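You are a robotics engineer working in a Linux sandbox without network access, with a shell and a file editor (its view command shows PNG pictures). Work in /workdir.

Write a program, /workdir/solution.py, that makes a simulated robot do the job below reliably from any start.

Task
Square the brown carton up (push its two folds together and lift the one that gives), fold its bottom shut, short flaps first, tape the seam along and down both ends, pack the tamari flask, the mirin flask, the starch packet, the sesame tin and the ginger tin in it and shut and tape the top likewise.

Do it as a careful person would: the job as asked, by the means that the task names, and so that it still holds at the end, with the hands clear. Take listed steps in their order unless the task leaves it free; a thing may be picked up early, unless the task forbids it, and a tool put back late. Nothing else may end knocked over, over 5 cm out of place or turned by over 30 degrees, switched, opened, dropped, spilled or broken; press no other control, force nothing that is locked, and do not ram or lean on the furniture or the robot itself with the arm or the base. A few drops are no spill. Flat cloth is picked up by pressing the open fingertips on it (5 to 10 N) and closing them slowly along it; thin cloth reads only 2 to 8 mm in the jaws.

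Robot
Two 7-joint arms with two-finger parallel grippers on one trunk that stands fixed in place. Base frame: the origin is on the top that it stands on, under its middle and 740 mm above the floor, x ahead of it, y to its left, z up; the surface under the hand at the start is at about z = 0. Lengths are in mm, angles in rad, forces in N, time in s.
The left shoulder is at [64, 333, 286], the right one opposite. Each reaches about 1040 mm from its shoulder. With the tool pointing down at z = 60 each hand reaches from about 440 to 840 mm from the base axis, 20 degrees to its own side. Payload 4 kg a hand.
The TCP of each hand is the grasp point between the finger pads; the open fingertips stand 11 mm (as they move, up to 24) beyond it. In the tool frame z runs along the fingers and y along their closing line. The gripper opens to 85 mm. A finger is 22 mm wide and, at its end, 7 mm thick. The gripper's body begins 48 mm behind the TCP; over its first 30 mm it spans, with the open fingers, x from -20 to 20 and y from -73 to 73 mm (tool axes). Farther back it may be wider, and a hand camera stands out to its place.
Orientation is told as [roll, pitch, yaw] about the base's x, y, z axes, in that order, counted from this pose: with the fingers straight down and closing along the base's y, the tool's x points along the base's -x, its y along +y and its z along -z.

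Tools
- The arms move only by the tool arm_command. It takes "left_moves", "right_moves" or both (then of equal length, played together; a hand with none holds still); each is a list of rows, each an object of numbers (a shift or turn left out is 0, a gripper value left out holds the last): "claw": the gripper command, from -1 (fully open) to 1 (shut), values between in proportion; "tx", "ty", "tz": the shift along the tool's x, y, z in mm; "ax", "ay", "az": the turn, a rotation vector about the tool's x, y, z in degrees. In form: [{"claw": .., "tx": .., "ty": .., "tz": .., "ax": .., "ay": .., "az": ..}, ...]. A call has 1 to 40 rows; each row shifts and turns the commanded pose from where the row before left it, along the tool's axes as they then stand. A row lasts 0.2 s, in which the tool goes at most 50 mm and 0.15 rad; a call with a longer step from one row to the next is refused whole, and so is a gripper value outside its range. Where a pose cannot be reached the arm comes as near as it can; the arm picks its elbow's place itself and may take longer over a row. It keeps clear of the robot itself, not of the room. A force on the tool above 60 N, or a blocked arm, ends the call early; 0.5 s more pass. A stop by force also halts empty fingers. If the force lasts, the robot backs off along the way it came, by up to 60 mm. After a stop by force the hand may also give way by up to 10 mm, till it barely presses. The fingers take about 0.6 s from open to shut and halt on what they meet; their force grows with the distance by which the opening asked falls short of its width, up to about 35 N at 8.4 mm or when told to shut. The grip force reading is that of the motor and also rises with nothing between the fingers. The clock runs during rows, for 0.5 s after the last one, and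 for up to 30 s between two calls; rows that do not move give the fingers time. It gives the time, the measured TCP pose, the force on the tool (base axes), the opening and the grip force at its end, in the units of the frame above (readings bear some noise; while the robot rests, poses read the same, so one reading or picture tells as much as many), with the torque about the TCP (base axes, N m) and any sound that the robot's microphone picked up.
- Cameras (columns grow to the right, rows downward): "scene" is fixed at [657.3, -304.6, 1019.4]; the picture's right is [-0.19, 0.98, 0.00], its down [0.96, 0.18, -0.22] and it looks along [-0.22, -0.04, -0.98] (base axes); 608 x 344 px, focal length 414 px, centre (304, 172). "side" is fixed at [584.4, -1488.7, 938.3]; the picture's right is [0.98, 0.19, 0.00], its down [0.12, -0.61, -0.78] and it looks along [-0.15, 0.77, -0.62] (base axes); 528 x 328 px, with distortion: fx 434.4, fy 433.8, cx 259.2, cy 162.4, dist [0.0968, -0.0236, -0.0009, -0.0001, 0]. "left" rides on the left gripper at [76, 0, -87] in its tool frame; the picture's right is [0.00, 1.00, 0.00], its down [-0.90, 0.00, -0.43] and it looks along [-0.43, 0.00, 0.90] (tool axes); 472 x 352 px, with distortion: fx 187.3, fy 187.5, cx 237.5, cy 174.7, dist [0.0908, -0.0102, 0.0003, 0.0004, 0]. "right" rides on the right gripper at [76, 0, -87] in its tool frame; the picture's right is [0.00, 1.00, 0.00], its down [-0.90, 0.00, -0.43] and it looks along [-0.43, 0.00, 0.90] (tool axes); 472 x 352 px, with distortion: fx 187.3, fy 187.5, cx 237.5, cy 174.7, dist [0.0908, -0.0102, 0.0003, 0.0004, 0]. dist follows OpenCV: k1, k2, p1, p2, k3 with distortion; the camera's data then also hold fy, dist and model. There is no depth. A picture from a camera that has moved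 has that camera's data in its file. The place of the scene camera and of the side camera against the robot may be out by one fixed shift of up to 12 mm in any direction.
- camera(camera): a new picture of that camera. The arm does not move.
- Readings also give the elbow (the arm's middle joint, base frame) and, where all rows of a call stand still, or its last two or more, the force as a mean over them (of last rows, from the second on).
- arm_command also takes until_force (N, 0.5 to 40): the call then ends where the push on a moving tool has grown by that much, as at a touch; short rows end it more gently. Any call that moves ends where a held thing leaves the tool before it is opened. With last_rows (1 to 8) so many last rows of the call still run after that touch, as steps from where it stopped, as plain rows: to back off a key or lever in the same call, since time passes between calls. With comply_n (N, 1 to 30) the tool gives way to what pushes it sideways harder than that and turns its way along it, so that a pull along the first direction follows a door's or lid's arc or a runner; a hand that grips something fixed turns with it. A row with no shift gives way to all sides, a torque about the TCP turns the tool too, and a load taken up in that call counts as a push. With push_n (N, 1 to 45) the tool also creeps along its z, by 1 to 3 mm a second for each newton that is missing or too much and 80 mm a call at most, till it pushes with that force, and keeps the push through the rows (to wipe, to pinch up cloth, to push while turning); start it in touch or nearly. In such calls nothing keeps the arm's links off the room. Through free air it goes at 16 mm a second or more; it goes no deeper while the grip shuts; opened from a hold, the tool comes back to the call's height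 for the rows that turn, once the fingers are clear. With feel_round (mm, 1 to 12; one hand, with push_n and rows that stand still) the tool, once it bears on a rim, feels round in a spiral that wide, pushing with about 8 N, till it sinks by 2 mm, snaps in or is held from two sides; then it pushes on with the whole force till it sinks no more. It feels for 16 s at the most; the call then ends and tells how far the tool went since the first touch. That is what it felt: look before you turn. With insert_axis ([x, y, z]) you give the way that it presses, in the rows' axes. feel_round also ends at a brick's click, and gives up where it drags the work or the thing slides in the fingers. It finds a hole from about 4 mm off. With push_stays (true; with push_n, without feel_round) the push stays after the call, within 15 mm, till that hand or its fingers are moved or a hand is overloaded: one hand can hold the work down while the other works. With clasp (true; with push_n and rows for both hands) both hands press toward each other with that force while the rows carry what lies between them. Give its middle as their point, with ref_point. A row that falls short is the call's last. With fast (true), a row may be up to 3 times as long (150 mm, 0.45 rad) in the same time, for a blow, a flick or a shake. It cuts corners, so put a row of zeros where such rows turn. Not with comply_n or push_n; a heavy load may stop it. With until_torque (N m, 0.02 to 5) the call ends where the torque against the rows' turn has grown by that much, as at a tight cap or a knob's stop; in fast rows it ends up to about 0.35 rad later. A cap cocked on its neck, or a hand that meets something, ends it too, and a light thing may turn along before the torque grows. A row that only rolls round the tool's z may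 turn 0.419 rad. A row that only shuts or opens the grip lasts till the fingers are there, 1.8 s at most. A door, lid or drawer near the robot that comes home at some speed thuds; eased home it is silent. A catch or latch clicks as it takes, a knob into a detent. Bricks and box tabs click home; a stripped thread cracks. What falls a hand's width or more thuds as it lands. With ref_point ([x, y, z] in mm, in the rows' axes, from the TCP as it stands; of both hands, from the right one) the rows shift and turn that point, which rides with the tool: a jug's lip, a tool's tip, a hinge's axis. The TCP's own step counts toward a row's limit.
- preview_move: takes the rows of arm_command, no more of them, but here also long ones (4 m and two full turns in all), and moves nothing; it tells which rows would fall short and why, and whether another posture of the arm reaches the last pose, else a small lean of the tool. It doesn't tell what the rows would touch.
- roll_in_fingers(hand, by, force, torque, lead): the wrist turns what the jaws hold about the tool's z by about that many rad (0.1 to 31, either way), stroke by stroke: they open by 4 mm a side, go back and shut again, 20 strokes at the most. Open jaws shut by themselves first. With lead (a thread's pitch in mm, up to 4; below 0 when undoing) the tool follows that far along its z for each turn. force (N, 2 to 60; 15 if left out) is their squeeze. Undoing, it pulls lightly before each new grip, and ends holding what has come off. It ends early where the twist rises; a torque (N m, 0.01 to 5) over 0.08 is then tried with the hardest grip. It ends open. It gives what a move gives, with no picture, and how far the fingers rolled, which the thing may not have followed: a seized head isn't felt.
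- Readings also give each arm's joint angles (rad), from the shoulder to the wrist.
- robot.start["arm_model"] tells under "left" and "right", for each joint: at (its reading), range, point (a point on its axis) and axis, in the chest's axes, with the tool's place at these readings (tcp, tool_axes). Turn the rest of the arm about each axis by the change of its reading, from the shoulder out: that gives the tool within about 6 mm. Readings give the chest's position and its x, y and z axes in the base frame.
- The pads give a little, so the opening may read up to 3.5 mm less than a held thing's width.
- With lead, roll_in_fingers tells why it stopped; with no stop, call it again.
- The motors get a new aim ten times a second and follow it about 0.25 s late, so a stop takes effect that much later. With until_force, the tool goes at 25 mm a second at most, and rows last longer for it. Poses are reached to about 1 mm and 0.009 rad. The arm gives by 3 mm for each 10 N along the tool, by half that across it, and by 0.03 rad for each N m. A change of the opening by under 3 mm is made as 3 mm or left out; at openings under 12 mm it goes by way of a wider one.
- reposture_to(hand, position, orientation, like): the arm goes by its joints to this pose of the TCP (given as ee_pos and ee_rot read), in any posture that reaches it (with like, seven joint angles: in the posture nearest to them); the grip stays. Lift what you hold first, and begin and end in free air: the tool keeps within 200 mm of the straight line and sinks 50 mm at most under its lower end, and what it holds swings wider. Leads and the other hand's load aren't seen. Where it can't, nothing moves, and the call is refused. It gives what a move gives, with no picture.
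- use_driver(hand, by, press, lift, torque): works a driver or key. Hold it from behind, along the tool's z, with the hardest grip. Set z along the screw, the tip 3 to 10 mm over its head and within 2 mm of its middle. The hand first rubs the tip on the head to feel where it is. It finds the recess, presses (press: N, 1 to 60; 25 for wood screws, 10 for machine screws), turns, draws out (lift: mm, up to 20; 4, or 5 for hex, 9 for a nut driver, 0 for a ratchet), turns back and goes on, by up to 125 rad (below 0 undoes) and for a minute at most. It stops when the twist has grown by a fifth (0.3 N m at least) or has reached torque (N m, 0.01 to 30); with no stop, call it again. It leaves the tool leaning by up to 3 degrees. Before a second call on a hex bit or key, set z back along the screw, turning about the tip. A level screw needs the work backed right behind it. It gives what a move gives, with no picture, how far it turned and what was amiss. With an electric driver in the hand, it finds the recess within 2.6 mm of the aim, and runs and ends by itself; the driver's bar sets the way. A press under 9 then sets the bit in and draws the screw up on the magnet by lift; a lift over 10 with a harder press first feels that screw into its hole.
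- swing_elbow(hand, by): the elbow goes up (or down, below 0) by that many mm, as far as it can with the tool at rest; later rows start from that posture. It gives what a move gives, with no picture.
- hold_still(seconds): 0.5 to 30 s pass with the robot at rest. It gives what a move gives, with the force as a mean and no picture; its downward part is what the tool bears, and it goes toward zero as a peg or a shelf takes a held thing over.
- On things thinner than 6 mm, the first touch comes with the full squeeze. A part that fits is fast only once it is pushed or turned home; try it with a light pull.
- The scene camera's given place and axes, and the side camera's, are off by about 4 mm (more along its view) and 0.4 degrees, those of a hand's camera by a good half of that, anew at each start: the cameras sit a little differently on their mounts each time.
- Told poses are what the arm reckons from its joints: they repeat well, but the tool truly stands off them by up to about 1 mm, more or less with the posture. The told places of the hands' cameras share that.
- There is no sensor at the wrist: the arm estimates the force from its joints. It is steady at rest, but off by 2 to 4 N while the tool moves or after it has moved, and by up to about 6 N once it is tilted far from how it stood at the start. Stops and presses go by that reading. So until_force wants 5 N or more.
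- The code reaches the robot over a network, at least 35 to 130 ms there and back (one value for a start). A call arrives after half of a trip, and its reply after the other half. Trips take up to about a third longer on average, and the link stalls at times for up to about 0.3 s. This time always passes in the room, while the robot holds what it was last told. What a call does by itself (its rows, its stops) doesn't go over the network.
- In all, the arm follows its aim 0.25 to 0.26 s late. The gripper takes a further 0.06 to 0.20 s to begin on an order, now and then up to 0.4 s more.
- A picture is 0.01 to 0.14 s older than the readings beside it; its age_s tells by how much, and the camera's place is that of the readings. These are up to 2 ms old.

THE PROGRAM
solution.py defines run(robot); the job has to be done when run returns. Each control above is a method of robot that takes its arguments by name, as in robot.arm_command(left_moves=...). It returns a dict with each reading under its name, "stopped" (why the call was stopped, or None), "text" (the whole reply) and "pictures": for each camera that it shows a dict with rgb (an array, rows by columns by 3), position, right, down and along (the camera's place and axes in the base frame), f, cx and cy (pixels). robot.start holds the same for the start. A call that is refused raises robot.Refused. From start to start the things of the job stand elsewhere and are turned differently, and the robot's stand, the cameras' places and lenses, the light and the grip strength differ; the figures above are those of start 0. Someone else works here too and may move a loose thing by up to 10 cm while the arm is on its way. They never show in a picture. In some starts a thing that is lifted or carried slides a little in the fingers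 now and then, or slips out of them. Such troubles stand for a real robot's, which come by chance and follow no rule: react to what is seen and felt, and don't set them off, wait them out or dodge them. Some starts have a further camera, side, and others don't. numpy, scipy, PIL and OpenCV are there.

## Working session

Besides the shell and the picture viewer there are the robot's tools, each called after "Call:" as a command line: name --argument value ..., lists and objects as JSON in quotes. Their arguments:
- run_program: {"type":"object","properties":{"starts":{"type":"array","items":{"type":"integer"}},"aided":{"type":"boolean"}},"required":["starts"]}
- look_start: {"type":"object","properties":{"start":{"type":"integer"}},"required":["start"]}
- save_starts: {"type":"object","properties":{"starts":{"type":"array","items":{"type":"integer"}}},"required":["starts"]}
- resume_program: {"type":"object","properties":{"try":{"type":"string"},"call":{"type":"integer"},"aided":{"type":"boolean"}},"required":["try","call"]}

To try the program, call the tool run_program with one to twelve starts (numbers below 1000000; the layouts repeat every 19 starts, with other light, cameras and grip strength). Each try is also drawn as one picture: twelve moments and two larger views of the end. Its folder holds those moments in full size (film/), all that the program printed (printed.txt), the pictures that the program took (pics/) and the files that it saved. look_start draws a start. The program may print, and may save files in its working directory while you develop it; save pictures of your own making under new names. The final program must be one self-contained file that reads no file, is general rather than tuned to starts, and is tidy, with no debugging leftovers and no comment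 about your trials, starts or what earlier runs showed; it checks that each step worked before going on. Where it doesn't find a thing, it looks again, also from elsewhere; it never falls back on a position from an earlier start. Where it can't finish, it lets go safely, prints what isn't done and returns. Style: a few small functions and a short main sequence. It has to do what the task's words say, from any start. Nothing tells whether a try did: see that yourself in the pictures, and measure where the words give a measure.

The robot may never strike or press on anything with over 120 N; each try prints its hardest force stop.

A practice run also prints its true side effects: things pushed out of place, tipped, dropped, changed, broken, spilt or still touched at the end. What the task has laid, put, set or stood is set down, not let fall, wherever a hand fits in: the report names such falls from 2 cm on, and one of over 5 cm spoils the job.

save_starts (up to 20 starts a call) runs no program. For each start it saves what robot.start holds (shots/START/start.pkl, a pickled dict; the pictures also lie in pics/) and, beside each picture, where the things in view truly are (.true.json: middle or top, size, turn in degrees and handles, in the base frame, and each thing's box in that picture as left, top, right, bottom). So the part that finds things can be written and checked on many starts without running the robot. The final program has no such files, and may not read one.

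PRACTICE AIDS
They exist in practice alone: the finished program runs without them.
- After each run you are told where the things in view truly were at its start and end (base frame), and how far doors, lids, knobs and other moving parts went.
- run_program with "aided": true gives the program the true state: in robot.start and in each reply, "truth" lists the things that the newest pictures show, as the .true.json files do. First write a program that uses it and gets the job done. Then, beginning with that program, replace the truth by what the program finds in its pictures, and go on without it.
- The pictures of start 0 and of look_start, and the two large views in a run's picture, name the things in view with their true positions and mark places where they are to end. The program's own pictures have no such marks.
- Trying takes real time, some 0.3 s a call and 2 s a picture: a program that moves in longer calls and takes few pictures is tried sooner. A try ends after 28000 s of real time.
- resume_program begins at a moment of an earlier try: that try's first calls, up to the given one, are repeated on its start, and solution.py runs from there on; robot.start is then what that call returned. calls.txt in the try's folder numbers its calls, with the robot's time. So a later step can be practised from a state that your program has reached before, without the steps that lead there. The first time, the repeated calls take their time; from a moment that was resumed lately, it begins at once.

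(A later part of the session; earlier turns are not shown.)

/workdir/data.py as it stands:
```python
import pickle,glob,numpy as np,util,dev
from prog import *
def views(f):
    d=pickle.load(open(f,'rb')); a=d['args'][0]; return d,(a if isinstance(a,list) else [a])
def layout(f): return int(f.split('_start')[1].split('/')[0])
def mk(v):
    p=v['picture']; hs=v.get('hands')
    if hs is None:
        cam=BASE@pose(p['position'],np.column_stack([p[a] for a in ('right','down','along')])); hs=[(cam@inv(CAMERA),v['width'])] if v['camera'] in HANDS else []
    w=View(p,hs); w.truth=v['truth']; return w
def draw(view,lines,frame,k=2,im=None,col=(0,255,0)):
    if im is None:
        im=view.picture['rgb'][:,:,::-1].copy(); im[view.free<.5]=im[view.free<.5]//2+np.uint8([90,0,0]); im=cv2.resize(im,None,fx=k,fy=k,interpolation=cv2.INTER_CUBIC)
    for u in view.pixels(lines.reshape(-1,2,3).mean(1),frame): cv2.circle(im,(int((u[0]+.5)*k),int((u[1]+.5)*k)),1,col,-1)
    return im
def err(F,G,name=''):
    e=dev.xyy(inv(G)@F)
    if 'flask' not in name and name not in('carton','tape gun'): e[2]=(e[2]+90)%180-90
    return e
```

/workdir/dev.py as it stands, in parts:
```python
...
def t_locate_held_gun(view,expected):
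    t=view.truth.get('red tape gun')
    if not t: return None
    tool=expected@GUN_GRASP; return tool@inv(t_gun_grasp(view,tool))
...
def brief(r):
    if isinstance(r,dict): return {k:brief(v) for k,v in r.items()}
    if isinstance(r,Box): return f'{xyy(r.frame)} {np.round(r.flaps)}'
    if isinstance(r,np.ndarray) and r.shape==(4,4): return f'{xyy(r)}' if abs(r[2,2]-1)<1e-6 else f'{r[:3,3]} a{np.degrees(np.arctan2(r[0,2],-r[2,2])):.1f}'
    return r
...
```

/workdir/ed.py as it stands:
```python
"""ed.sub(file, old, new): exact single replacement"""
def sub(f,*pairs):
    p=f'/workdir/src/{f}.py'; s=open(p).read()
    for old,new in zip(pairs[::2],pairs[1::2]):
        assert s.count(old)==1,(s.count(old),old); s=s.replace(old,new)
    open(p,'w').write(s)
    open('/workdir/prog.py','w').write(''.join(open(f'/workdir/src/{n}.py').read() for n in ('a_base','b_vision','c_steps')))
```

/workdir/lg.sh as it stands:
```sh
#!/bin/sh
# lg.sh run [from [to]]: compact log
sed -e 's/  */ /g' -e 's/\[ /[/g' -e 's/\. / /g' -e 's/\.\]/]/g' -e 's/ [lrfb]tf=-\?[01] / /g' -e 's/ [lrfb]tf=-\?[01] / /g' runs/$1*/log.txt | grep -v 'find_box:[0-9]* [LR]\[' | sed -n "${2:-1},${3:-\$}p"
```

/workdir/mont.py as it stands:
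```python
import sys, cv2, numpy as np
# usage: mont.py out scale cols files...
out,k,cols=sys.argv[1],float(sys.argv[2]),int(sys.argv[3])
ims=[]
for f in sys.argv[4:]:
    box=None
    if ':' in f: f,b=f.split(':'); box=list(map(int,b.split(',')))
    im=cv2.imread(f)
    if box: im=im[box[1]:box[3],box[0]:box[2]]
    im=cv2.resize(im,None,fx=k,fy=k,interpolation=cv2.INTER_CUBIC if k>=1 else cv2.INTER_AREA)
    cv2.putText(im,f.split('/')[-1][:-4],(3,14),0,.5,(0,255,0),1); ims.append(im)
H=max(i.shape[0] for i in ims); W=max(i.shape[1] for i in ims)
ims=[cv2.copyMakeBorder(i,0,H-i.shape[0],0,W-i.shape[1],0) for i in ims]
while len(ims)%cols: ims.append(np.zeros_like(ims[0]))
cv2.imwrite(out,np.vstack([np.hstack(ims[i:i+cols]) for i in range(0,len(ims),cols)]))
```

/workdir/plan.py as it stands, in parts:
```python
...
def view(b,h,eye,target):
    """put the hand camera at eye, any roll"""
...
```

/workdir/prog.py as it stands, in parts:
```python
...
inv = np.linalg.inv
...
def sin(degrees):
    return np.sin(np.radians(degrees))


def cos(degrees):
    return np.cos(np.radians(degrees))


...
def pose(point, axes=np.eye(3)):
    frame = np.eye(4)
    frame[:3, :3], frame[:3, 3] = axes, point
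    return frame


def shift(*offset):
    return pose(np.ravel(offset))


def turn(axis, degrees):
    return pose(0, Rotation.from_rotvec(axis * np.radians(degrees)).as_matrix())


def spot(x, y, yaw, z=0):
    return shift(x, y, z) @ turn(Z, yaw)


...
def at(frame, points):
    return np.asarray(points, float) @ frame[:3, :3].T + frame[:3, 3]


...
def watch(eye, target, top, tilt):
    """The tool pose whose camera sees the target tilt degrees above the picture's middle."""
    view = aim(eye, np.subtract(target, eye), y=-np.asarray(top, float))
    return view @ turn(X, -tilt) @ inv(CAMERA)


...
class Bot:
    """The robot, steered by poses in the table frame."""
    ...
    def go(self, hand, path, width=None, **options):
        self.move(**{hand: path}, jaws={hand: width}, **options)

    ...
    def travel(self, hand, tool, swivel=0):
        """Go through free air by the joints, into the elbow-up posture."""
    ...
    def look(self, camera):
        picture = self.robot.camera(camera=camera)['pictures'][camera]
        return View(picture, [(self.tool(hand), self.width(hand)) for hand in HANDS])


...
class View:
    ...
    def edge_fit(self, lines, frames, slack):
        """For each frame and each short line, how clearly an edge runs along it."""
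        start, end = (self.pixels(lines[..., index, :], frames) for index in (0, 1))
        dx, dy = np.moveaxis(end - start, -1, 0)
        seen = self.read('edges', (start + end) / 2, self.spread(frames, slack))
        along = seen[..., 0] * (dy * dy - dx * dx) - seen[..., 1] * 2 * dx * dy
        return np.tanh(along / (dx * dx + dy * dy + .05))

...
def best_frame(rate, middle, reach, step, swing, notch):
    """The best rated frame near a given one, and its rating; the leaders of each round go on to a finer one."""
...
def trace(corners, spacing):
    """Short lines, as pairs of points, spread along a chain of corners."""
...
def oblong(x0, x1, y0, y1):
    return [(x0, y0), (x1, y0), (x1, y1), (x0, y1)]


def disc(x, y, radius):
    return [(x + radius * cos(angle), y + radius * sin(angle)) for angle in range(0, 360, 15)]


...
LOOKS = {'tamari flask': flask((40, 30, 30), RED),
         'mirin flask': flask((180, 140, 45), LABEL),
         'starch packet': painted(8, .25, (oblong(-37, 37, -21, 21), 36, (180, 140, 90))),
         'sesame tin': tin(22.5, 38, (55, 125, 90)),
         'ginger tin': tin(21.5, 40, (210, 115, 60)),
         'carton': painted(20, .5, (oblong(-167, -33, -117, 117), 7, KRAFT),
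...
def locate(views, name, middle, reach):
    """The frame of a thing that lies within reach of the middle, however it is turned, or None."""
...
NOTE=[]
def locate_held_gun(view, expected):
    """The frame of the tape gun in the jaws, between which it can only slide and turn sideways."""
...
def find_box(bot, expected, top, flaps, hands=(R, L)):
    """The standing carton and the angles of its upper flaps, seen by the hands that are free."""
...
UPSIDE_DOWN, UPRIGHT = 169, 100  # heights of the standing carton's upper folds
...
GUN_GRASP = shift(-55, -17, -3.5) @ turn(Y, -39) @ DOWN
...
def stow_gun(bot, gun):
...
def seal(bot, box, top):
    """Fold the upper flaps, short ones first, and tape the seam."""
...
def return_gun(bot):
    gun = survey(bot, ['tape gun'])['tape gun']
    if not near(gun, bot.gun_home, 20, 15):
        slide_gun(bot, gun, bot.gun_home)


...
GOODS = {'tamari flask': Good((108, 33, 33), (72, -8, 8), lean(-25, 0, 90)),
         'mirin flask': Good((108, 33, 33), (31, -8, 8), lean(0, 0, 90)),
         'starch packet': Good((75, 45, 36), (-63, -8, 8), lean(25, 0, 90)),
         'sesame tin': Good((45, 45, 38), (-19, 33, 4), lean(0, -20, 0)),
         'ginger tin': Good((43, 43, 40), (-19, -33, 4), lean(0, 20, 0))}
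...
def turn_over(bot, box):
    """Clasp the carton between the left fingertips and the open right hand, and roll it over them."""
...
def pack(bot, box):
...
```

View /workdir/v/a.png

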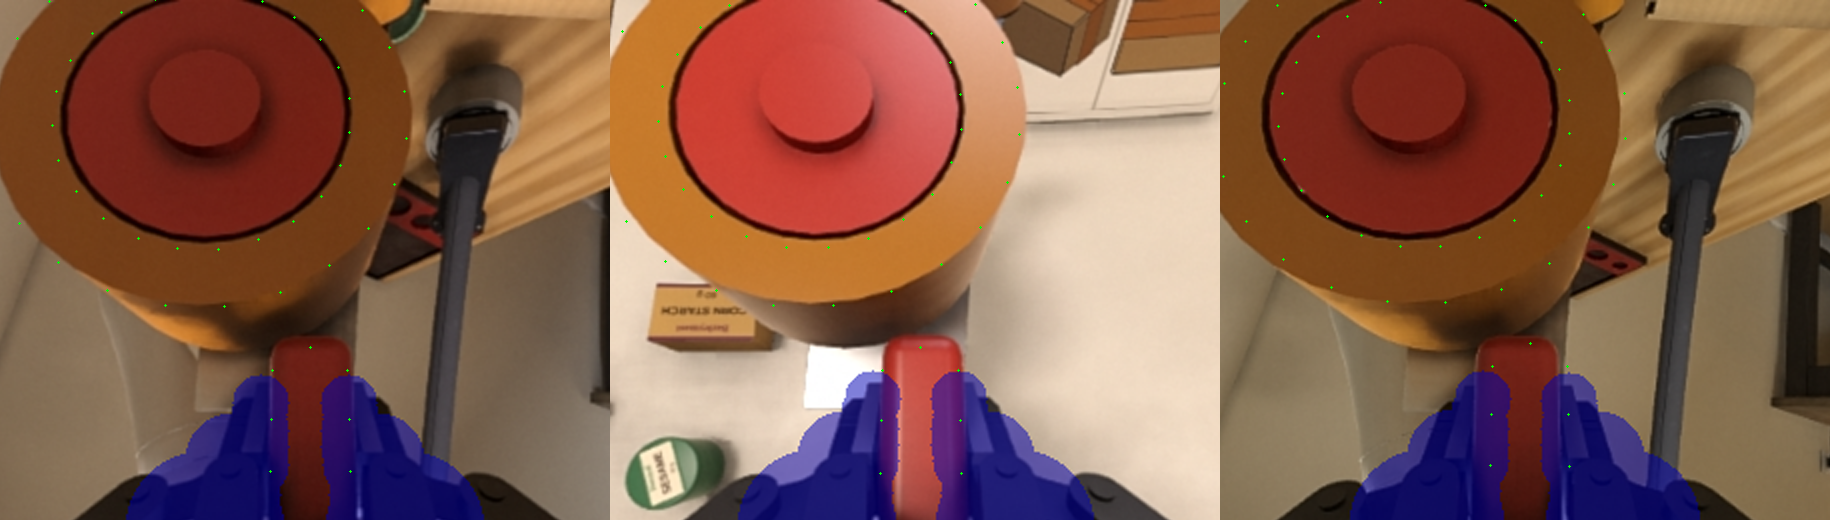

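```bash
cd /workdir && cat > /tmp/t5.py <<'E'
import sys; sys.path.insert(0,'/workdir')
from data import *
from scipy.optimize import minimize
S=[]
for f in sys.argv[1:]:
    d,vs=views(f); v=mk(vs[0]); T=dev.t_locate_held_gun(v,d['args'][1]); S.append((v,T))
def ring(r,z,n=48): return trace([(36.5+r*cos(a),9.5+r*sin(a),z) for a in np.linspace(0,360,n+1)],100)
def model(p): return np.vstack([ring(p[0],26),ring(p[1],26),ring(p[2],p[3],24),trace([(p[4],-25,13),(p[4],-11,13)],2)])
def F(T,q): return T@shift(36.5,9.5,26)@shift(q[:3])@turn(Y,q[3])@shift(-36.5,-9.5,-26)
p=np.array([37.,54,14,32,-21]); Q=[np.zeros(4) for _ in S]
for sl in (2,1,.5,.3):
  for it in range(3):
    for i,(v,T) in enumerate(S):
        Q[i]=minimize(lambda q:-v.edge_fit(model(p),F(T,q)[None],sl).mean(),Q[i],method='Nelder-Mead',options=dict(initial_simplex=Q[i]+np.vstack([np.zeros(4),np.eye(4)*sl]))).x
    p=minimize(lambda p:-sum(v.edge_fit(model(p),F(T,q)[None],sl).mean() for (v,T),q in zip(S,Q)),p,method='Nelder-Mead',options=dict(initial_simplex=p+np.vstack([np.zeros(5),np.eye(5)*sl]))).x
  print(sl,p,Q,[round(float(v.edge_fit(model(p),F(T,q)[None],.3).mean()),2) for (v,T),q in zip(S,Q)])
cv2.imwrite('v/a.png',np.hstack([draw(v,model(p),F(T,q),k=2)[:420,150:650] for (v,T),q in zip(S,Q)]))
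E
python /tmp/t5.py runs/065_start*/see/*held*
```

```text
2 [ 36.9  53.9  14.5  30.2 -23. ] [array([ 1.8, -0.7, -1.2,  0.5]), array([ 2.2, -1. , -1.4,  0. ]), array([0.1, 3.2, 2. , 0.4])] [0.66, 0.6, 0.66]
1 [ 37.3  54.   14.1  30.2 -22.2] [array([ 2.1, -0.7, -1.3,  1. ]), array([ 2.4, -1. , -1.5,  0.4]), array([ 0.5,  3.2,  1.8, -0.1])] [0.72, 0.63, 0.72]
0.5 [ 37.8  53.9  14.1  30.2 -22. ] [array([ 1.8, -0.9, -1. ,  1.3]), array([ 2.1, -1.2, -1.1,  0.7]), array([ 0.4,  3.1,  2. , -0. ])] [0.75, 0.66, 0.76]
0.3 [ 37.8  53.9  14.   30.1 -21.9] [array([ 1.9, -0.8, -1. ,  0.8]), array([ 2.3, -1.1, -1.2,  0.4]), array([0.3, 3.1, 2.1, 0.1])] [0.75, 0.67, 0.76]
```

View /workdir/v/a.png

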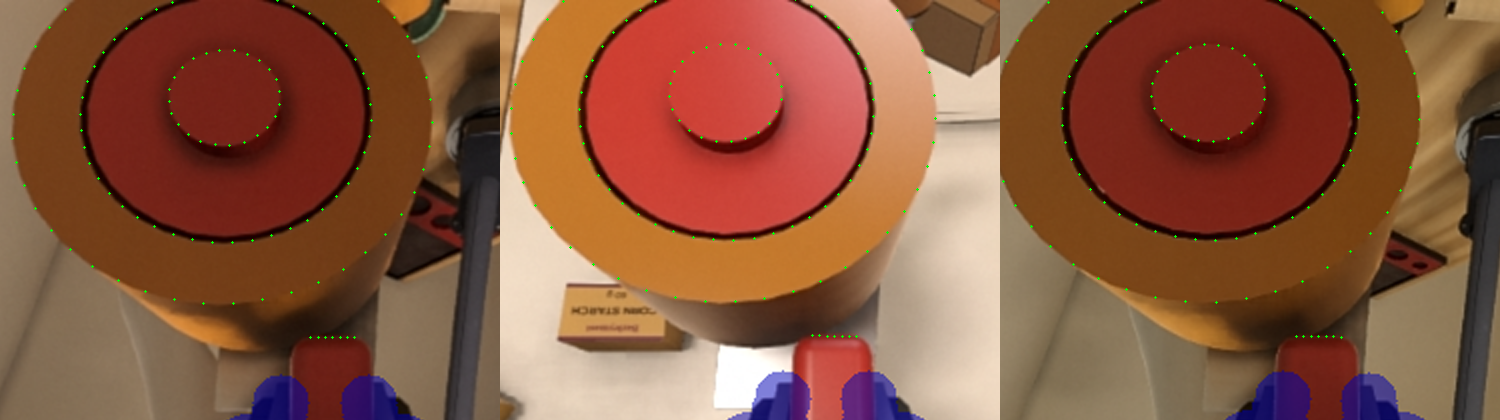

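```bash
cd /workdir && python - <<'E'
from ed import sub
sub('b_vision','''    """The frame of the tape gun in the jaws, between which it can only slide and turn sideways."""
    def rate(frames, slack):
        return view.edge_fit(lines, frames, slack).mean(axis=1)

    hub = shift(36, 0, 26) @ turn(X, 90)
    lines = at(inv(hub), LOOKS['tape gun'].lines)
    frame, rating = best_frame(rate, expected @ hub, 24, 2, 16, 2)
    NOTE.append(rating)
    return frame @ inv(hub) if rating > .3 else None
''','''    """The frame of the tape gun, which can slide and turn along the jaws that hold it, or None."""
    def rate(frames, slack):
        return view.edge_fit(choices, frames, slack).mean(axis=2).max(axis=1)

    hub = shift(36.5, 0, 26) @ turn(X, 90)
    rings = [[(*corner, z) for corner in disc(36.5, 9.5, radius)] for radius, z in ((54, 26), (38, 26), (14, 30))]
    lines = np.vstack([trace(ring, 15) for ring in rings] + [trace([(-22, -25, 13), (-22, -11, 13)], 2)])
    choices = np.array([at(inv(hub), lines + aside * Y) for aside in np.linspace(-5, 5, 11)])
    frame, rating = best_frame(rate, expected @ hub, 24, 3, 15, 3)
    NOTE.append(rating)
    return frame @ inv(hub) if rating > .4 else None
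''','disc(36.5, 9.5, 53.5), 26','disc(36.5, 9.5, 54), 26','disc(36.5, 9.5, 38.5)','disc(36.5, 9.5, 38)','oblong(-150, -23, -28, -8)','oblong(-150, -22, -28, -8)')
E
cat > /tmp/t4.py <<'E'
import sys,time; sys.path.insert(0,'/workdir')
from data import *
import prog
for f in sys.argv[1:]:
    d,vs=views(f); v=mk(vs[0]); T=dev.t_locate_held_gun(v,d['args'][1]); tool=d['args'][1]@GUN_GRASP
    for off in (pose(0),shift(10,0,-5)@turn(Y,8),shift(-12,0,8)@turn(Y,-6)):
        t=time.time(); g=locate_held_gun(v,d['args'][1]@off); print(round(time.time()-t,2),prog.NOTE[-1],g is not None and dev.brief(inv(g)@tool),dev.brief(inv(T)@tool))
E
python /tmp/t4.py runs/065_start*/see/*held*; python mont.py v/a.png 2 3 runs/065_start11/w1{03,07,11,15,17,21}.png:150,20,400,200; ls runs/065_start11/w*
```

```text
0.24 0.7880463 [-52.9 -17.   -6.4] a40.3 [-52.5 -17.   -4.1] a38.6
0.15 0.78880453 [-53.1 -17.   -6.1] a40.1 [-52.5 -17.   -4.1] a38.6
0.13 0.7843112 [-53.4 -17.   -5.7] a39.9 [-52.5 -17.   -4.1] a38.6
0.13 0.67850924 [-53.6 -17.   -3.8] a38.6 [-51.5 -17.   -4.6] a38.5
0.14 0.67881596 [-54.2 -17.   -2.9] a38.2 [-51.5 -17.   -4.6] a38.5
0.15 0.67738575 [-54.2 -17.   -2.6] a38.1 [-51.5 -17.   -4.6] a38.5
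0.13 0.7984385 [-52.9 -17.   -5.6] a39.0 [-52.7 -17.   -3.5] a39.1
0.16 0.79534096 [-52.7 -17.   -5.9] a39.2 [-52.7 -17.   -3.5] a39.1
0.14 0.79772526 [-52.8 -17.   -5.7] a39.0 [-52.7 -17.   -3.5] a39.1
runs/065_start11/w096.png
runs/065_start11/w099.png
runs/065_start11/w101.png
runs/065_start11/w103.png
runs/065_start11/w105.png
runs/065_start11/w107.png
runs/065_start11/w109.png
runs/065_start11/w111.png
runs/065_start11/w113.png
runs/065_start11/w115.png
runs/065_start11/w117.png
runs/065_start11/w119.png
runs/065_start11/w121.png
```

```bash
cd /workdir && cat > solution.py <<'E'
import sys; sys.path.insert(0,'/workdir')
import dev
from prog import *
def main(robot):
    bot=Bot(robot); bot.gun_home=spot(1150.3,-46.4,90.2,29); bot.carrying='tape gun'
    stow_gun(bot,spot(945.8,-21.1,90.3,29)); top=UPSIDE_DOWN
    box = find_box(bot, spot(243.7,140.1,118.8), top, (90, 90, 90, 90))
    bot.travel(R, box.frame @ watch([-205, -80, top + 130], [-100, 0, top - 30], -Z, 15))
    dev.P.is_taped([bot.look(hand) for hand in HANDS], box, top)
    box = turn_over(bot, box)
    box = pack(bot, box)
    seal(bot, box, UPRIGHT)
    return_gun(bot)
def run(robot):
    dev.go(robot,main)
E
```

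```text
(no output)
```

Call:
resume_program --try "065_start11" --call 122 --aided true

```text
start 11: the program ran to its end; ended at 898 s after 239 calls; force stops 0; side effects: none; picture: runs/066_start11/film.png
truly, at the start (base frame, mm): brown carton middle [510.0, -629.0, 2.0], turned -45.0 degrees; tamari flask middle [225.0, -512.0, 17.0], turned -172.0 degrees; brown carton inside top [480.0, -658.0, 74.0], turned -45.0 degrees; mirin flask middle [347.0, -388.0, 17.0], turned 107.0 degrees; starch packet middle [482.0, -446.0, 18.0], turned 135.0 degrees; sesame tin middle [394.0, -518.0, 19.0], turned 68.0 degrees; ginger tin middle [556.0, -355.0, 20.0], turned -20.0 degrees; brown carton left wall middle [489.0, -607.0, 8.0], turned to 2.0 degrees (shut 90.0, open 0.0); brown carton left bottom flap middle [432.0, -664.0, 8.0], turned to 0.0 degrees (shut 90.0, open 0.0); brown carton front bottom flap middle [451.0, -688.0, 2.0], turned to 0.0 degrees (shut 90.0, open 0.0); brown carton left top flap middle [545.0, -551.0, 8.0], turned to 0.0 degrees (shut 90.0, open 0.0); brown carton front top flap middle [569.0, -569.0, 2.0], turned to 0.0 degrees (shut 90.0, open 0.0); brown carton back wall middle [609.0, -728.0, 11.0], turned to 178.0 degrees (shut 90.0, open 0.0); brown carton back bottom flap middle [549.0, -787.0, 11.0], turned to 0.0 degrees (shut 90.0, open 0.0); brown carton back top flap middle [668.0, -668.0, 11.0], turned to 0.0 degrees (shut 90.0, open 0.0); brown carton right wall middle [630.0, -749.0, 4.0], turned to 2.0 degrees (shut 90.0, open 0.0)
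truly, at the end (base frame, mm): brown carton middle [209.0, -58.0, 50.0], turned 75.0 degrees; tamari flask middle [303.0, -5.0, 24.0], turned -16.0 degrees; mirin flask middle [292.0, -53.0, 23.0], turned -15.0 degrees; starch packet middle [269.0, -146.0, 25.0], turned -15.0 degrees; sesame tin middle [241.0, -84.0, 25.0], turned 159.0 degrees; ginger tin middle [316.0, -101.0, 25.0], turned 55.0 degrees; brown carton left top flap middle [262.0, -141.0, 94.0], turned to 90.0 degrees (shut 90.0, open 0.0); brown carton back top flap middle [313.0, -86.0, 98.0], turned to 90.3 degrees (shut 90.0, open 0.0); brown carton right top flap middle [295.0, -12.0, 94.0], turned to 90.0 degrees (shut 90.0, open 0.0); brown carton front top flap middle [244.0, -67.0, 98.0], turned to 90.3 degrees (shut 90.0, open 0.0); brown carton right wall middle [304.0, 22.0, 50.0], turned to 90.0 degrees (shut 90.0, open 0.0); brown carton left wall middle [253.0, -175.0, 50.0], turned to 90.0 degrees (shut 90.0, open 0.0); brown carton back wall middle [348.0, -95.0, 50.0], turned to 90.0 degrees (shut 90.0, open 0.0); brown carton right bottom flap middle [295.0, -12.0, 5.0], turned to 89.7 degrees (shut 90.0, open 0.0); brown carton back bottom flap middle [313.0, -86.0, 2.0], turned to 90.0 degrees (shut 90.0, open 0.0)
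truly, parts that move: brown carton left wall turns from 90 (shut) to 0 (open) degrees: 2 at the start, 2 to 134.4 on the way, 90 at the end; brown carton left bottom flap turns from 90 (shut) to 0 (open) degrees: 0 at the start, 0 to 131.4 on the way, 89.7 at the end; brown carton front bottom flap turns from 90 (shut) to 0 (open) degrees: 0 at the start, -3.9 to 91.1 on the way, 90 at the end; brown carton left top flap turns from 90 (shut) to 0 (open) degrees: 0 at the start, -0.2 to 129.6 on the way, 90 at the end; brown carton front top flap turns from 90 (shut) to 0 (open) degrees: 0 at the start, -52.4 to 90.4 on the way, 90.3 at the end; brown carton back wall turns from 90 (shut) to 0 (open) degrees: 178 at the start, 45.6 to 178 on the way, 90 at the end; brown carton back bottom flap turns from 90 (shut) to 0 (open) degrees: 0 at the start, -60.3 to 90.3 on the way, 90 at the end; brown carton back top flap turns from 90 (shut) to 0 (open) degrees: 0 at the start, -55.4 to 90.3 on the way, 90.3 at the end
TROUBLE cannot find the standing carton ['seal:864', 'find_box:576']
```

```bash
cd /workdir; cat > ev.sh <<'E'
#!/bin/sh
# ev.sh run [from [to]]: events only
./lg.sh "$@" | grep -v '^#.* e[0-3] F[^s]*$' | sed -e 's/ tilt 90//' -e 's/ tilt 0//' | cut -c1-${W:-200}
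E
chmod +x ev.sh; ./ev.sh 066
```

```text
 #2 gun_grasp:806 locate_held_gun q0.68 [-53.5 -17 -4.4] a38.6 [-52 -17 -4.3] a38.9
 #12 find_box:573 locate_box q0.42 [249.4 135.3 118.1] [78 76 68 18] err [-3.4 2.1 -0.9] [-12 -14 -22 -72] [[186.7 104.7 119 ] yaw -61.0 bbf=90 bw=90 fbf=90 lbf=90 lw=90 rbf=90 rw=90]
 #15 is_taped [[186.7 104.7 119 ] yaw -61.0 bbf=90 bw=90 fbf=90 lbf=90 lw=90 rbf=90 rw=90] True
#23 361s turn_over:911 L[174 162 112] e4 F[-7.4 0.8 -0.3] w0.0 R[355 152 117] e4 F[7.6 -1.4 1.4] w60.8 
#24 362s turn_over:912 L[174 162 99] e4 F[-5 0.9 2.3] w0.0 R[356 152 104] e4 F[6.2 0.1 6 ] w60.8 
 #32 find_box:573 locate_box q0.63 [264.3 152.7 85.3] [0 0 2 0] err [-2.9 -0.1 0.3] [-0 0 1 -1] [[193 160.5 50 ] yaw 85.0 bbf=90 bw=90 lbf=90 lw=90 rw=90]
 #37 survey:547 locate q0.41 tamari flask [520.7 -200 -127.7] err [-2.1 -2.1 -0.7] 
 #37 survey:547 locate q0.15 mirin flask [517.8 -25 152.3] err [3.6 -2.6 0.3] 
 #37 survey:547 locate q0.33 starch packet [653.8 31.3 0 ] err [2.4 -5.8 -180 ] 
 #37 survey:547 locate q0.37 sesame tin [644.2 -84 113.3] err [3.6 -0.8 0.3] 
 #37 survey:547 locate q0.61 ginger tin [641.8 146.2 25.5] err [-0.4 4.7 0.5] 
 #51 find_box:573 locate_box q0.65 [265.4 173.1 85.3] [0 0 2 2] err [-2.3 0.3 0.3] [0 -0 1 1] [[194.5 181.7 50 ] yaw 85.0 bw=90 lbf=90 lw=90 rbf=90 rw=90]
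 #62 find_box:573 locate_box q0.59 [253.5 174.4 85.8] [0 0 -52 -48] err [-2.4 -0.6 0.8] [0 -0 0 2] [[181 182.4 50 ] yaw 85.0 btf=-50 bw=90 ftf=-52 lbf=90 lw=90 rbf=90 rw=90]
 #65 close_in:558 locate q0.60 tamari flask [521.1 -202.4 -127.3] err [-0.4 -0.3 -0.3] 
 #72 put:1008 locate_box q0.55 [250.7 176.1 85.6] [0 0 -50 86] err [-0.9 2.3 0.6] [0 -0 2 136] [[181 182.4 50 ] yaw 85.0 bbf=90 btf=-50 bw=90 ftf=-52 lbf=90 lw=90 rw=90]
 #78 put:1016 is_inside tamari flask True
 [('tam', [74.0, -7.0, 24.0], 0)]
 #80 close_in:558 locate q0.50 mirin flask [518.8 -30.7 151.7] err [0 1.9 -0.3] 
 #87 put:1008 locate_box q0.53 [250.9 175.9 85.8] [-2 2 -50 86] err [-1.1 2.2 0.8] [-2 2 2 136] [[181 182.4 50 ] yaw 85.0 bbf=90 btf=-50 bw=90 ftf=-52 lw=90 rbf=90 rw=90]
#89 544s put:1011 R[261 206 56] e10 F[0.6 -7.2 25.1] w33.3 
#90 546s put:1013 R[261 206 57] e11 F[0.2 0.9 1.5] w40.3 
 #93 put:1016 is_inside mirin flask True
 [('tam', [76.0, -7.0, 24.0], 0), ('mir', [28.0, -9.0, 23.0], 12)]
 #95 close_in:558 locate q0.25 starch packet [658 25.6 179.5] err [-1.8 -0.1 -0.5] 
 #102 put:1008 locate_box q0.51 [250 176.3 85.6] [0 0 -50 86] err [-0.8 3.1 0.6] [0 -0 2 136] [[181 182.4 50 ] yaw 85.0 bbf=90 btf=-50 bw=90 ftf=-52 lw=90 rbf=90 rw=90]
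 #108 put:1016 is_inside starch packet True
 [('tam', [76.0, -8.0, 24.0], 0), ('mir', [28.0, -10.0, 23.0], 12), ('sta', [-69.0, -11.0, 25.0], 0)]
 #110 close_in:558 locate q0.56 sesame tin [646.7 -87.4 113.5] err [-0.5 -1.8 0.5] 
 #117 put:1008 locate_box q0.52 [253.9 176.9 85.4] [-2 -2 -52 -46] err [0.2 -0.8 0.4] [-2 -2 0 4] [[181 182.4 50 ] yaw 85.0 bbf=90 btf=-50 bw=90 ftf=-52 lbf=90 lw=90 rw=90]
 #123 put:1016 is_inside sesame tin True
 [('tam', [75.0, -4.0, 24.0], 0), ('mir', [27.0, -6.0, 23.0], 12), ('sta', [-70.0, -7.0, 25.0], 0), ('ses', [-16.0, 36.0, 25.0], 6)]
 #125 close_in:558 locate q0.63 ginger tin [644.9 143.2 25.1] err [1.2 0.7 0.1] 
 #132 put:1008 locate_box q0.49 [253.5 176.8 85.6] [0 34 -50 -52] err [0.1 -0.4 0.6] [0 34 2 -2] [[181 182.4 50 ] yaw 85.0 btf=-50 bw=90 fbf=90 ftf=-52 lbf=90 lw=90 rw=90]
 #138 put:1016 is_inside ginger tin True
 [('tam', [75.0, -5.0, 24.0], 0), ('mir', [27.0, -7.0, 23.0], 12), ('sta', [-70.0, -7.0, 25.0], 0), ('ses', [-16.0, 35.0, 25.0], 6), ('gin', [-15.0, -42.0, 25.0], 6)]
 #144 find_box:573 locate_box q0.55 [253.6 174.3 85.5] [0 2 -52 -48] err [-2.4 -0.7 0.5] [0 2 0 2] [[181 182.4 50 ] yaw 85.0 btf=-50 bw=90 ftf=-52 lbf=90 lw=90 rbf=90 rw=90]
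 #155 find_box:573 locate_box q0.53 [252.6 174.7 85.2] [0 2 -14 -18] err [-2.1 0.4 0.2] [0 2 2 -1] [[181 182.4 50 ] yaw 85.0 btf=-17 bw=90 ftf=-16 lbf=90 lw=90 rbf=90 rw=90]
 #169 find_box:573 locate_box q0.59 [250 143.8 119.7] [0 0 -16 -18] err [-1.7 2.2 -0.3] [-0 -0 -0 -1] [[188.1 110.3 50 ] yaw 120.0 btf=-17 bw=90 ftf=-16 lbf=90 lw=90 rbf=90 rw=90]
 #181 find_box:573 locate_box q0.58 [250.1 143.3 120.3] [74 72 -16 -16] err [-1.9 1.4 0.3] [1 0 -0 1] [[187.4 109.6 50 ] yaw 120.0 btf=-17 bw=90 ftf=-16 lbf=90 ltf=72 lw=90 rbf=90 rtf=73 rw=90]
#186 774s fold_long_flaps:748 L[230 102 126] e5 F[3 -0.2 6.6] w0.0 
#191 787s fold_long_flaps:754 L[274 89 119] e5 F[-4.8 0.7 9.7] w66.9 
 #195 find_box:573 locate_box q0.47 [252.6 144.1 121.9] [90 90 90 90] err [-3 -3.4 1.9] [0 0 -0 -0] [[186.7 108.9 50 ] yaw 120.0 bbf=90 btf=90 bw=90 fbf=90 ftf=90 lbf=90 ltf=90 lw=90 rtf=90]
 #200 survey:547 locate q0.57 tape gun [946 -20.5 90 ] False 
 #202 close_in:558 locate q0.60 tape gun [947.5 -21.6 90.3] False 
 #209 gun_grasp:806 locate_held_gun q0.78 [-54.1 -17 -5.5] a40.2 [-52.4 -17 -4.6] a39.5
#211 831s run_tape:843 R[190 235 255] e4 F[-6 7.3 -5.2] w22.1 heard: rip 
#212 836s run_tape:844 R[217 193 308] e8 F[-3.7 3.5 10.6] w22.4 heard: rip, rip, rip 
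#214 844s run_tape:846 R[375 -64 228] e4 F[-2.5 1.5 6.4] w22.4 heard: rip, rip, rip, rip, rip 
#215 847s run_tape:847 L[227 179 113] e6 F[-3.5 0.4 14.7] w85.7 
#219 858s run_tape:853 R[355 -31 231] e1 F[3.6 -6.7 -3 ] w22.1 heard: snap 
#222 865s stow_gun:813 R[816 -73 190] e7 F[2.2 1.8 -3.1] w22.1 
 #223 gun_grasp:806 locate_held_gun q0.68 [-52.7 -17 -4.5] a39.4 [-52.1 -17 -3.4] a39.1
#224 866s stow_gun:815 R[962 -70 42] e9 F[-0 0.6 -2.9] w22.1 
#225 868s stow_gun:816 R[962 -70 25] e5 F[-4.9 0.1 11.7] w22.1 
#226 870s stow_gun:818 R[962 -70 25] e5 F[1.4 1.1 1.4] w54.9 
#227 872s stow_gun:819 R[963 -111 182] e9 F[2.2 0.9 0.1] w54.9 
 #233 find_box:573 locate_box q0.31 None None [[188.8 106.8 50 ] yaw 120.0 btf=90 bw=90 ftf=90 lbf=90 ltf=90 lw=90 rbf=90 rtf=90 rw=90]
 #239 find_box:573 locate_box q0.29 None None [[188.8 106.8 50 ] yaw 120.0 btf=90 bw=90 ftf=90 lbf=90 ltf=90 lw=90 rbf=90 rtf=90 rw=90]
TROUBLE cannot find the standing carton ['seal:864', 'find_box:576']
```

```bash
cd /workdir && cat /tmp/t3.py; cat > /tmp/t6.py <<'E'
import sys; sys.path.insert(0,'/workdir')
from data import *
rows_=[]
for f in sys.argv[1:]:
    d,vs=views(f); rows_+= [v['picture']['rgb'][:,:,::-1][0:260,60:412] for v in vs]
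rows_=[cv2.resize(r,None,fx=1.4,fy=1.4,interpolation=cv2.INTER_CUBIC) for r in rows_]
n=3
while len(rows_)%n: rows_.append(rows_[0]*0)
cv2.imwrite('v/a.png',np.vstack([np.hstack(rows_[i:i+n]) for i in range(0,len(rows_),n)]))
E
python /tmp/t6.py runs/066*/see/012* runs/066*/see/015* runs/066*/see/233*
```

```text
import sys,time; sys.path.insert(0,'/workdir')
from data import *
import prog as P, cv2
ims=[]
for f in sys.argv[1:]:
    d,vs=views(f); vs=[mk(v) for v in vs]; _,e,top,fl=d['args']; t0=time.time()
    b=locate_box(vs,e,top,fl); T=dev.tbox(dev.merged(vs),e,top,fl)
    print(f[-40:-15],'%.2f'%P.NOTE[-1],b and err(b.frame,T.frame),b and np.array(b.flaps),np.round(T.flaps),dev.tbox.known,'%.1fs'%(time.time()-t0))
    if b:
        ps=[panel(top,s) for s in range(4)]+[panel(top,s,b.flaps[s]) for s in range(4)]; ln=np.vstack([trace(p,8) for p in ps])
        for v in vs: ims.append(draw(v,ln[in_sight(ln.mean(1),at(inv(b.frame),v.eye),ps)],b.frame,2)[:520,170:770])
while len(ims)%4: ims.append(ims[0]*0)
cv2.imwrite('/workdir/v/a.png',cv2.resize(np.vstack([np.hstack(ims[i:i+4]) for i in range(0,len(ims),4)]),None,fx=.8,fy=.8,interpolation=cv2.INTER_AREA))
```

View /workdir/v/a.png

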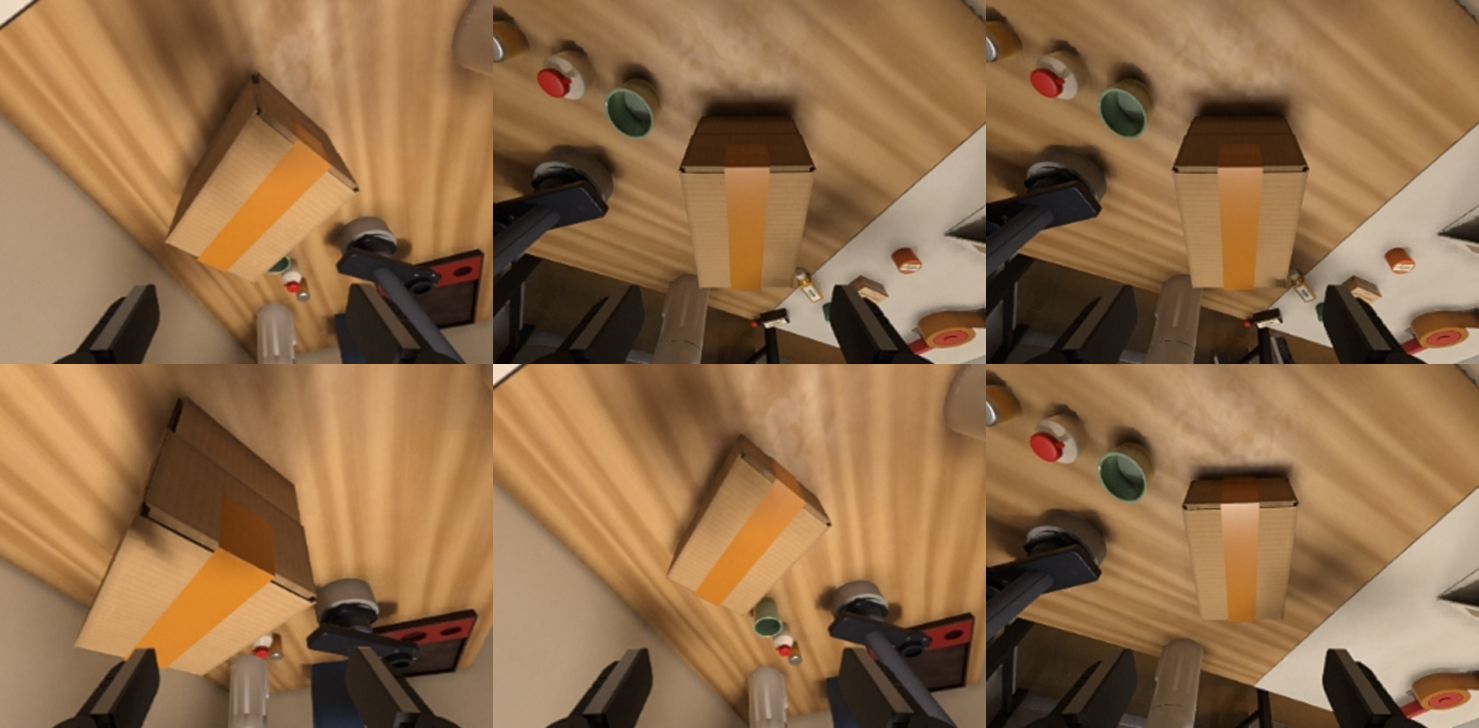

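```bash
cd /workdir && cat > /tmp/t7.py <<'E'
import sys,time; sys.path.insert(0,'/workdir')
from data import *
import prog
ims=[]
for f in sorted(glob.glob('runs/066*/see/*is_inside*')):
    d,vs=views(f); v=mk(vs[0]); name=d['args'][1]; F=d['args'][2]['box'][0]
    o=[]
    for n in GOODS:
        g=locate([v],n,F@shift(GOODS[n].slot),20); o.append(f'{n[:3]} {prog.NOTE[-1]:.2f}')
    print(name,o)
    ims.append(v.picture['rgb'][20:280,86:386,::-1])
cv2.imwrite('v/a.png',np.hstack(ims))
E
python /tmp/t7.py
```

```text
tamari flask ['tam 0.44', 'mir -0.59', 'sta -0.07', 'ses -0.70', 'gin -0.59']
mirin flask ['tam 0.48', 'mir 0.40', 'sta -0.02', 'ses -0.70', 'gin -0.49']
starch packet ['tam 0.51', 'mir 0.44', 'sta 0.32', 'ses -0.59', 'gin -0.45']
sesame tin ['tam 0.50', 'mir 0.35', 'sta 0.26', 'ses 0.34', 'gin -0.62']
ginger tin ['tam 0.50', 'mir 0.37', 'sta 0.27', 'ses 0.16', 'gin 0.35']
```

View /workdir/v/a.png

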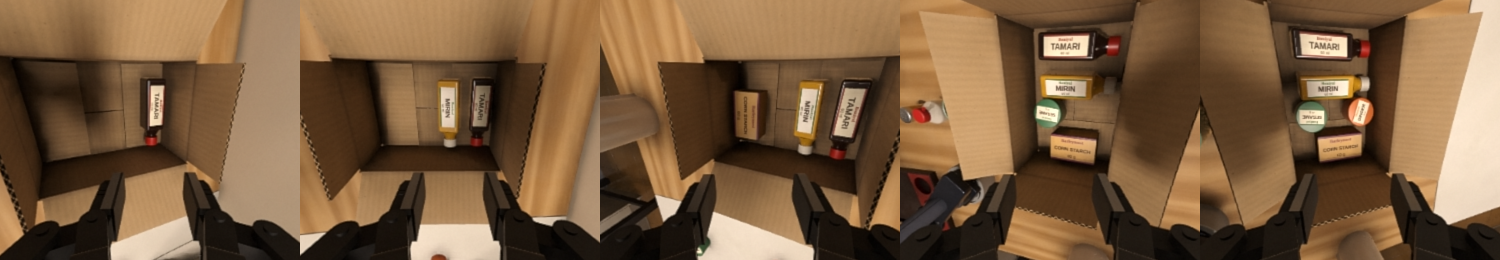

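```bash
cd /workdir && cat > tm.py <<'E'
import sys,re,glob,collections
T=collections.Counter(); C=collections.Counter()
for r in sys.argv[1:]:
    d=glob.glob(f'runs/{r}*')[0]; last=None
    for l in open(d+'/log.txt'):
        m=re.match(r'#(\d+) (\d+)s (\w+):(\d+)',l)
        if m:
            t=int(m[2]); dt=t-last if last is not None else 0; last=t; T[m[3],int(m[4])]+=dt; C[m[3],int(m[4])]+=1
F=collections.Counter()
for (f,n),t in T.items(): F[f]+=t
for f,t in F.most_common(): print(f,t,[(n,T[g,n],C[g,n]) for g,n in sorted(T) if g==f and T[g,n]>=6])
E
python tm.py 066; python tm.py 065_start11 | head -8; tail -3 runs/066*/calls.txt; sed -n 130,175p runs/066*/calls.txt | awk '{printf "%s:%s %s; ",$1,$2,substr($4,1,3)}'; ls -l --time-style=full-iso runs/066*/see | awk 'NR%5==2{print $7,$9}'
```

```text
find_box 164 [(571, 29, 21), (572, 135, 21)]
put 72 [(1007, 27, 5), (1010, 13, 5), (1011, 10, 5), (1013, 8, 5), (1014, 8, 5), (1015, 6, 5)]
shove 53 [(925, 11, 2), (927, 26, 4)]
bend_long_flaps 52 [(940, 6, 2), (941, 12, 2), (942, 18, 2), (943, 13, 2)]
turn_over 47 [(905, 22, 2), (910, 7, 1)]
fold_long_flaps 46 [(744, 9, 1), (745, 12, 1), (748, 6, 1)]
run_tape 39 [(846, 7, 1)]
pick 32 [(991, 7, 5), (992, 7, 5), (993, 8, 5), (996, 10, 5)]
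close_in 30 [(557, 30, 6)]
survey 27 [(545, 24, 4)]
stow_gun 19 []
fold_short_flaps 18 []
fetch_gun 7 []
pack 3 []
fold_long_flaps 47 [(742, 9, 1), (743, 11, 1), (746, 7, 1)]
run_tape 41 [(844, 8, 1)]
survey 29 [(543, 28, 4)]
find_box 29 [(569, 7, 5), (570, 22, 5)]
close_in 22 [(555, 22, 3)]
stand_carton 22 [(663, 14, 4)]
unfold 22 [(685, 7, 1)]
fold_short_flaps 19 []
359 898.2 s reposture_to
360 898.3 s camera
361 898.4 s camera
130:306.8 rep; 131:307.6 arm; 132:317.5 rep; 133:317.5 cam; 134:317.6 cam; 135:320.2 rep; 136:320.3 cam; 137:320.4 cam; 138:322.5 arm; 139:333.0 rep; 140:343.5 rep; 141:345.1 arm; 142:347.1 arm; 143:351.3 arm; 144:357.7 arm; 145:360.6 arm; 146:362.2 arm; 147:363.4 arm; 148:364.6 arm; 149:365.8 arm; 150:369.1 rep; 151:370.5 arm; 152:382.4 rep; 153:382.5 cam; 154:382.6 cam; 155:383.9 arm; 156:394.5 rep; 157:394.6 cam; 158:396.9 rep; 159:397.0 cam; 160:405.4 arm; 161:409.9 rep; 162:416.1 rep; 163:417.5 arm; 164:419.3 arm; 165:421.9 arm; 166:423.1 arm; 167:424.1 arm; 168:425.3 arm; 169:434.3 rep; 170:435.7 arm; 171:442.1 rep; 172:442.1 cam; 173:442.2 cam; 174:444.9 arm; 175:450.8 rep; 21:15:52.509202866 002_locate_held_gun.pkl
21:19:10.294389108 051_locate_box.pkl
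21:21:01.524447744 080_locate.pkl
21:22:21.587276717 108_is_inside.pkl
21:23:16.677331777 132_locate_box.pkl
21:26:02.851206255 181_locate_box.pkl
21:30:32.735383493 223_locate_held_gun.pkl
```

```bash
cd /workdir && for d in runs/061_* runs/065_*; do echo $d $(stat -c '%w %y' $d/log.txt | cut -c12-19,47-55) $(ls -ltr --time-style=full-iso $d/see | awk 'NR==2{print substr($7,1,8)}') $(tail -1 $d/calls.txt); done; nproc; cat dry.py | head -90
```

```text
runs/061_start0 20:31:45 20:32:41 20:32:13 21 43.8 s camera
runs/061_start15 20:31:45 20:32:51 20:32:13 21 52.5 s camera
runs/061_start2 20:31:46 20:32:43 20:32:14 21 44.4 s camera
runs/061_start23 20:32:19 20:33:17 20:32:46 21 51.7 s camera
runs/061_start6 20:31:46 20:32:52 20:32:14 21 52.9 s camera
runs/061_start9 20:32:20 20:33:18 20:32:47 21 50.0 s camera
runs/065_start11 20:55:44 21:04:16 20:56:19 124 288.1 s camera
runs/065_start3 20:55:45 21:01:52 20:56:18 91 221.5 s camera
2
"""dry.py layouts...: the whole program on the fake robot"""
import sys,os,pickle,traceback,numpy as np
import plan, util, prog as P, dev
from prog import *
from plan import Fake,boxdist,balls,bb,clear,jmargin,tab
[plan.FIXED.pop(k) for k in ('goods','leaflet','leaflet2')]
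os.makedirs('/tmp/dry',exist_ok=True); os.chdir('/tmp/dry')
W={}; LIM=float(os.environ.get('LIM',12))
class F2(Fake):
    def check(s,hands):
        b=W['bot']
        for h in hands:
            if h=='right': plan.HELD[h]=None if not b or b.carrying!='tape gun' else np.c_[at(inv(GUN_GRASP),plan.GUN[:,:3]),plan.GUN[:,3]]
            c=clear(h,s.q[h],s.w[h]); c['joint']=jmargin(h,s.q[h])*100; c.pop('table') if b and b.carrying=='tape gun' else 0
            c['arms']=bb(*[np.vstack(balls(k,s.q[k],s.w[k])) for k in HANDS])
            A=np.vstack(balls(h,s.q[h],s.w[h])); A=A[A[:,3]>(0 if s.trav else 20)]; Pt=tab(A[:,:3])
            for n,f in W['things'].items():
                if n in GOODS and (not b or b.carrying!=n): z=np.array(GOODS[n].size); c[n[:3]]=(boxdist(at(inv(f),Pt),-z*[.5,.5,0],z*[.5,.5,1])-A[:,3]).min()
            AA=np.vstack(balls(h,s.q[h],s.w[h])); z=np.array(BACK_OF_TABLE[1]); c['leaflet']=(boxdist(at(inv(BACK_OF_TABLE[0]),tab(AA[:,:3])),-z*[.5,.5,0],z*[.5,.5,1])-AA[:,3]).min()
            if W.get('box') and s.trav:
                (F,fl),top=W['box']; Q=at(inv(F),Pt); d=[boxdist(Q,np.array([-104,-74,0]),np.array([104,74,top]))]
                for i,a in enumerate(fl):
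                    G=turn(Z,(0,180,90,-90)[i])@shift(102 if i<2 else 72,0,top-2)@turn(Y,-a); hw=70 if i<2 else 100
                    d.append(boxdist(at(inv(G),Q),np.array([-2,-hw,0]),np.array([2,hw,72])))
                c['box']=(np.min(d,axis=0)-A[:,3]).min()+8
            for k,v in c.items():
                if v<s.worst.get((h,k),(LIM,))[0]: s.worst[h,k]=(v,s.q[h].round(2).tolist())
    def report(s):
        if s.worst: W['msgs'].append(f'{s.n} {dev.where()} '+'; '.join(f'{h[0]}.{k} {v[0]:.0f}'+(f' {v[1]}' if k=='joint' else '') for (h,k),v in s.worst.items()))
        s.worst={}; s.n+=1; s.log.append((dict(s.q),dict(s.w)))
    def arm_command(s,**k): s.trav=False; return Fake.arm_command(s,**k)
    def reposture_to(s,**k): s.trav=True; return Fake.reposture_to(s,**k)
oi=Bot.__init__
def init(s,r): oi(s,r); W['bot']=s
Bot.__init__=init; Bot.look=lambda s,c:None
oc=P.check
P.check=lambda g,c: None if 'fingers' in str(c) else oc(g,c)
P.locate=lambda v,n,f,r:W['things'][n]
def lb(v,e,top,fl): W['box']=(Box(e,tuple(fl)),top); return W['box'][0]
P.locate_box=lb; P.gun_grasp=lambda *a:GUN_GRASP; P.is_taped=lambda *a:True
def ins(v,n,b): W['things'].pop(n); return True
P.is_inside=ins
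sg=P.slide_gun
def slide(bot,gun,goal):
    ol=P.locate; k=[0]
    def l(v,n,f,r):
        k[0]+=1
        if k[0]==2: W['things'][n]=goal
        return W['things'][n]
    P.locate=l
    try: return sg(bot,gun,goal)
    finally: P.locate=ol
P.slide_gun=slide
for n in ('fold_short_flaps','fold_long_flaps','splay','unsplay','turn_over'):
    pass
seen={}
for k in map(int,sys.argv[1:]):
    st=util.start(k); t=util.truth(k); f=F2(st)
    W.clear(); W.update(bot=None,msgs=[],things={n:dev.tframe(t,n) for n in ['carton',*GOODS]}); W['things']['tape gun']=dev.rough_gun(st['pictures']['scene'])
    print('== layout',k,'gun',dev.xyy(W['things']['tape gun']))
    try: P.run(f)
    except Exception as e: print('ERR',repr(e),[f'{l.name}:{l.lineno}' for l in traceback.extract_tb(e.__traceback__) if 'prog' in l.filename],{h:f.q[h].round(2).tolist() for h in HANDS})
    for m in W['msgs']:
        key=m.split(' ',1)[1].split('[')[0]
        if key not in seen: print('  ',m)
        seen[key]=1
    pickle.dump(f.log,open('/tmp/dry/log.pkl','wb')); print('   t %.0f calls %d'%(f.t,f.n))
```

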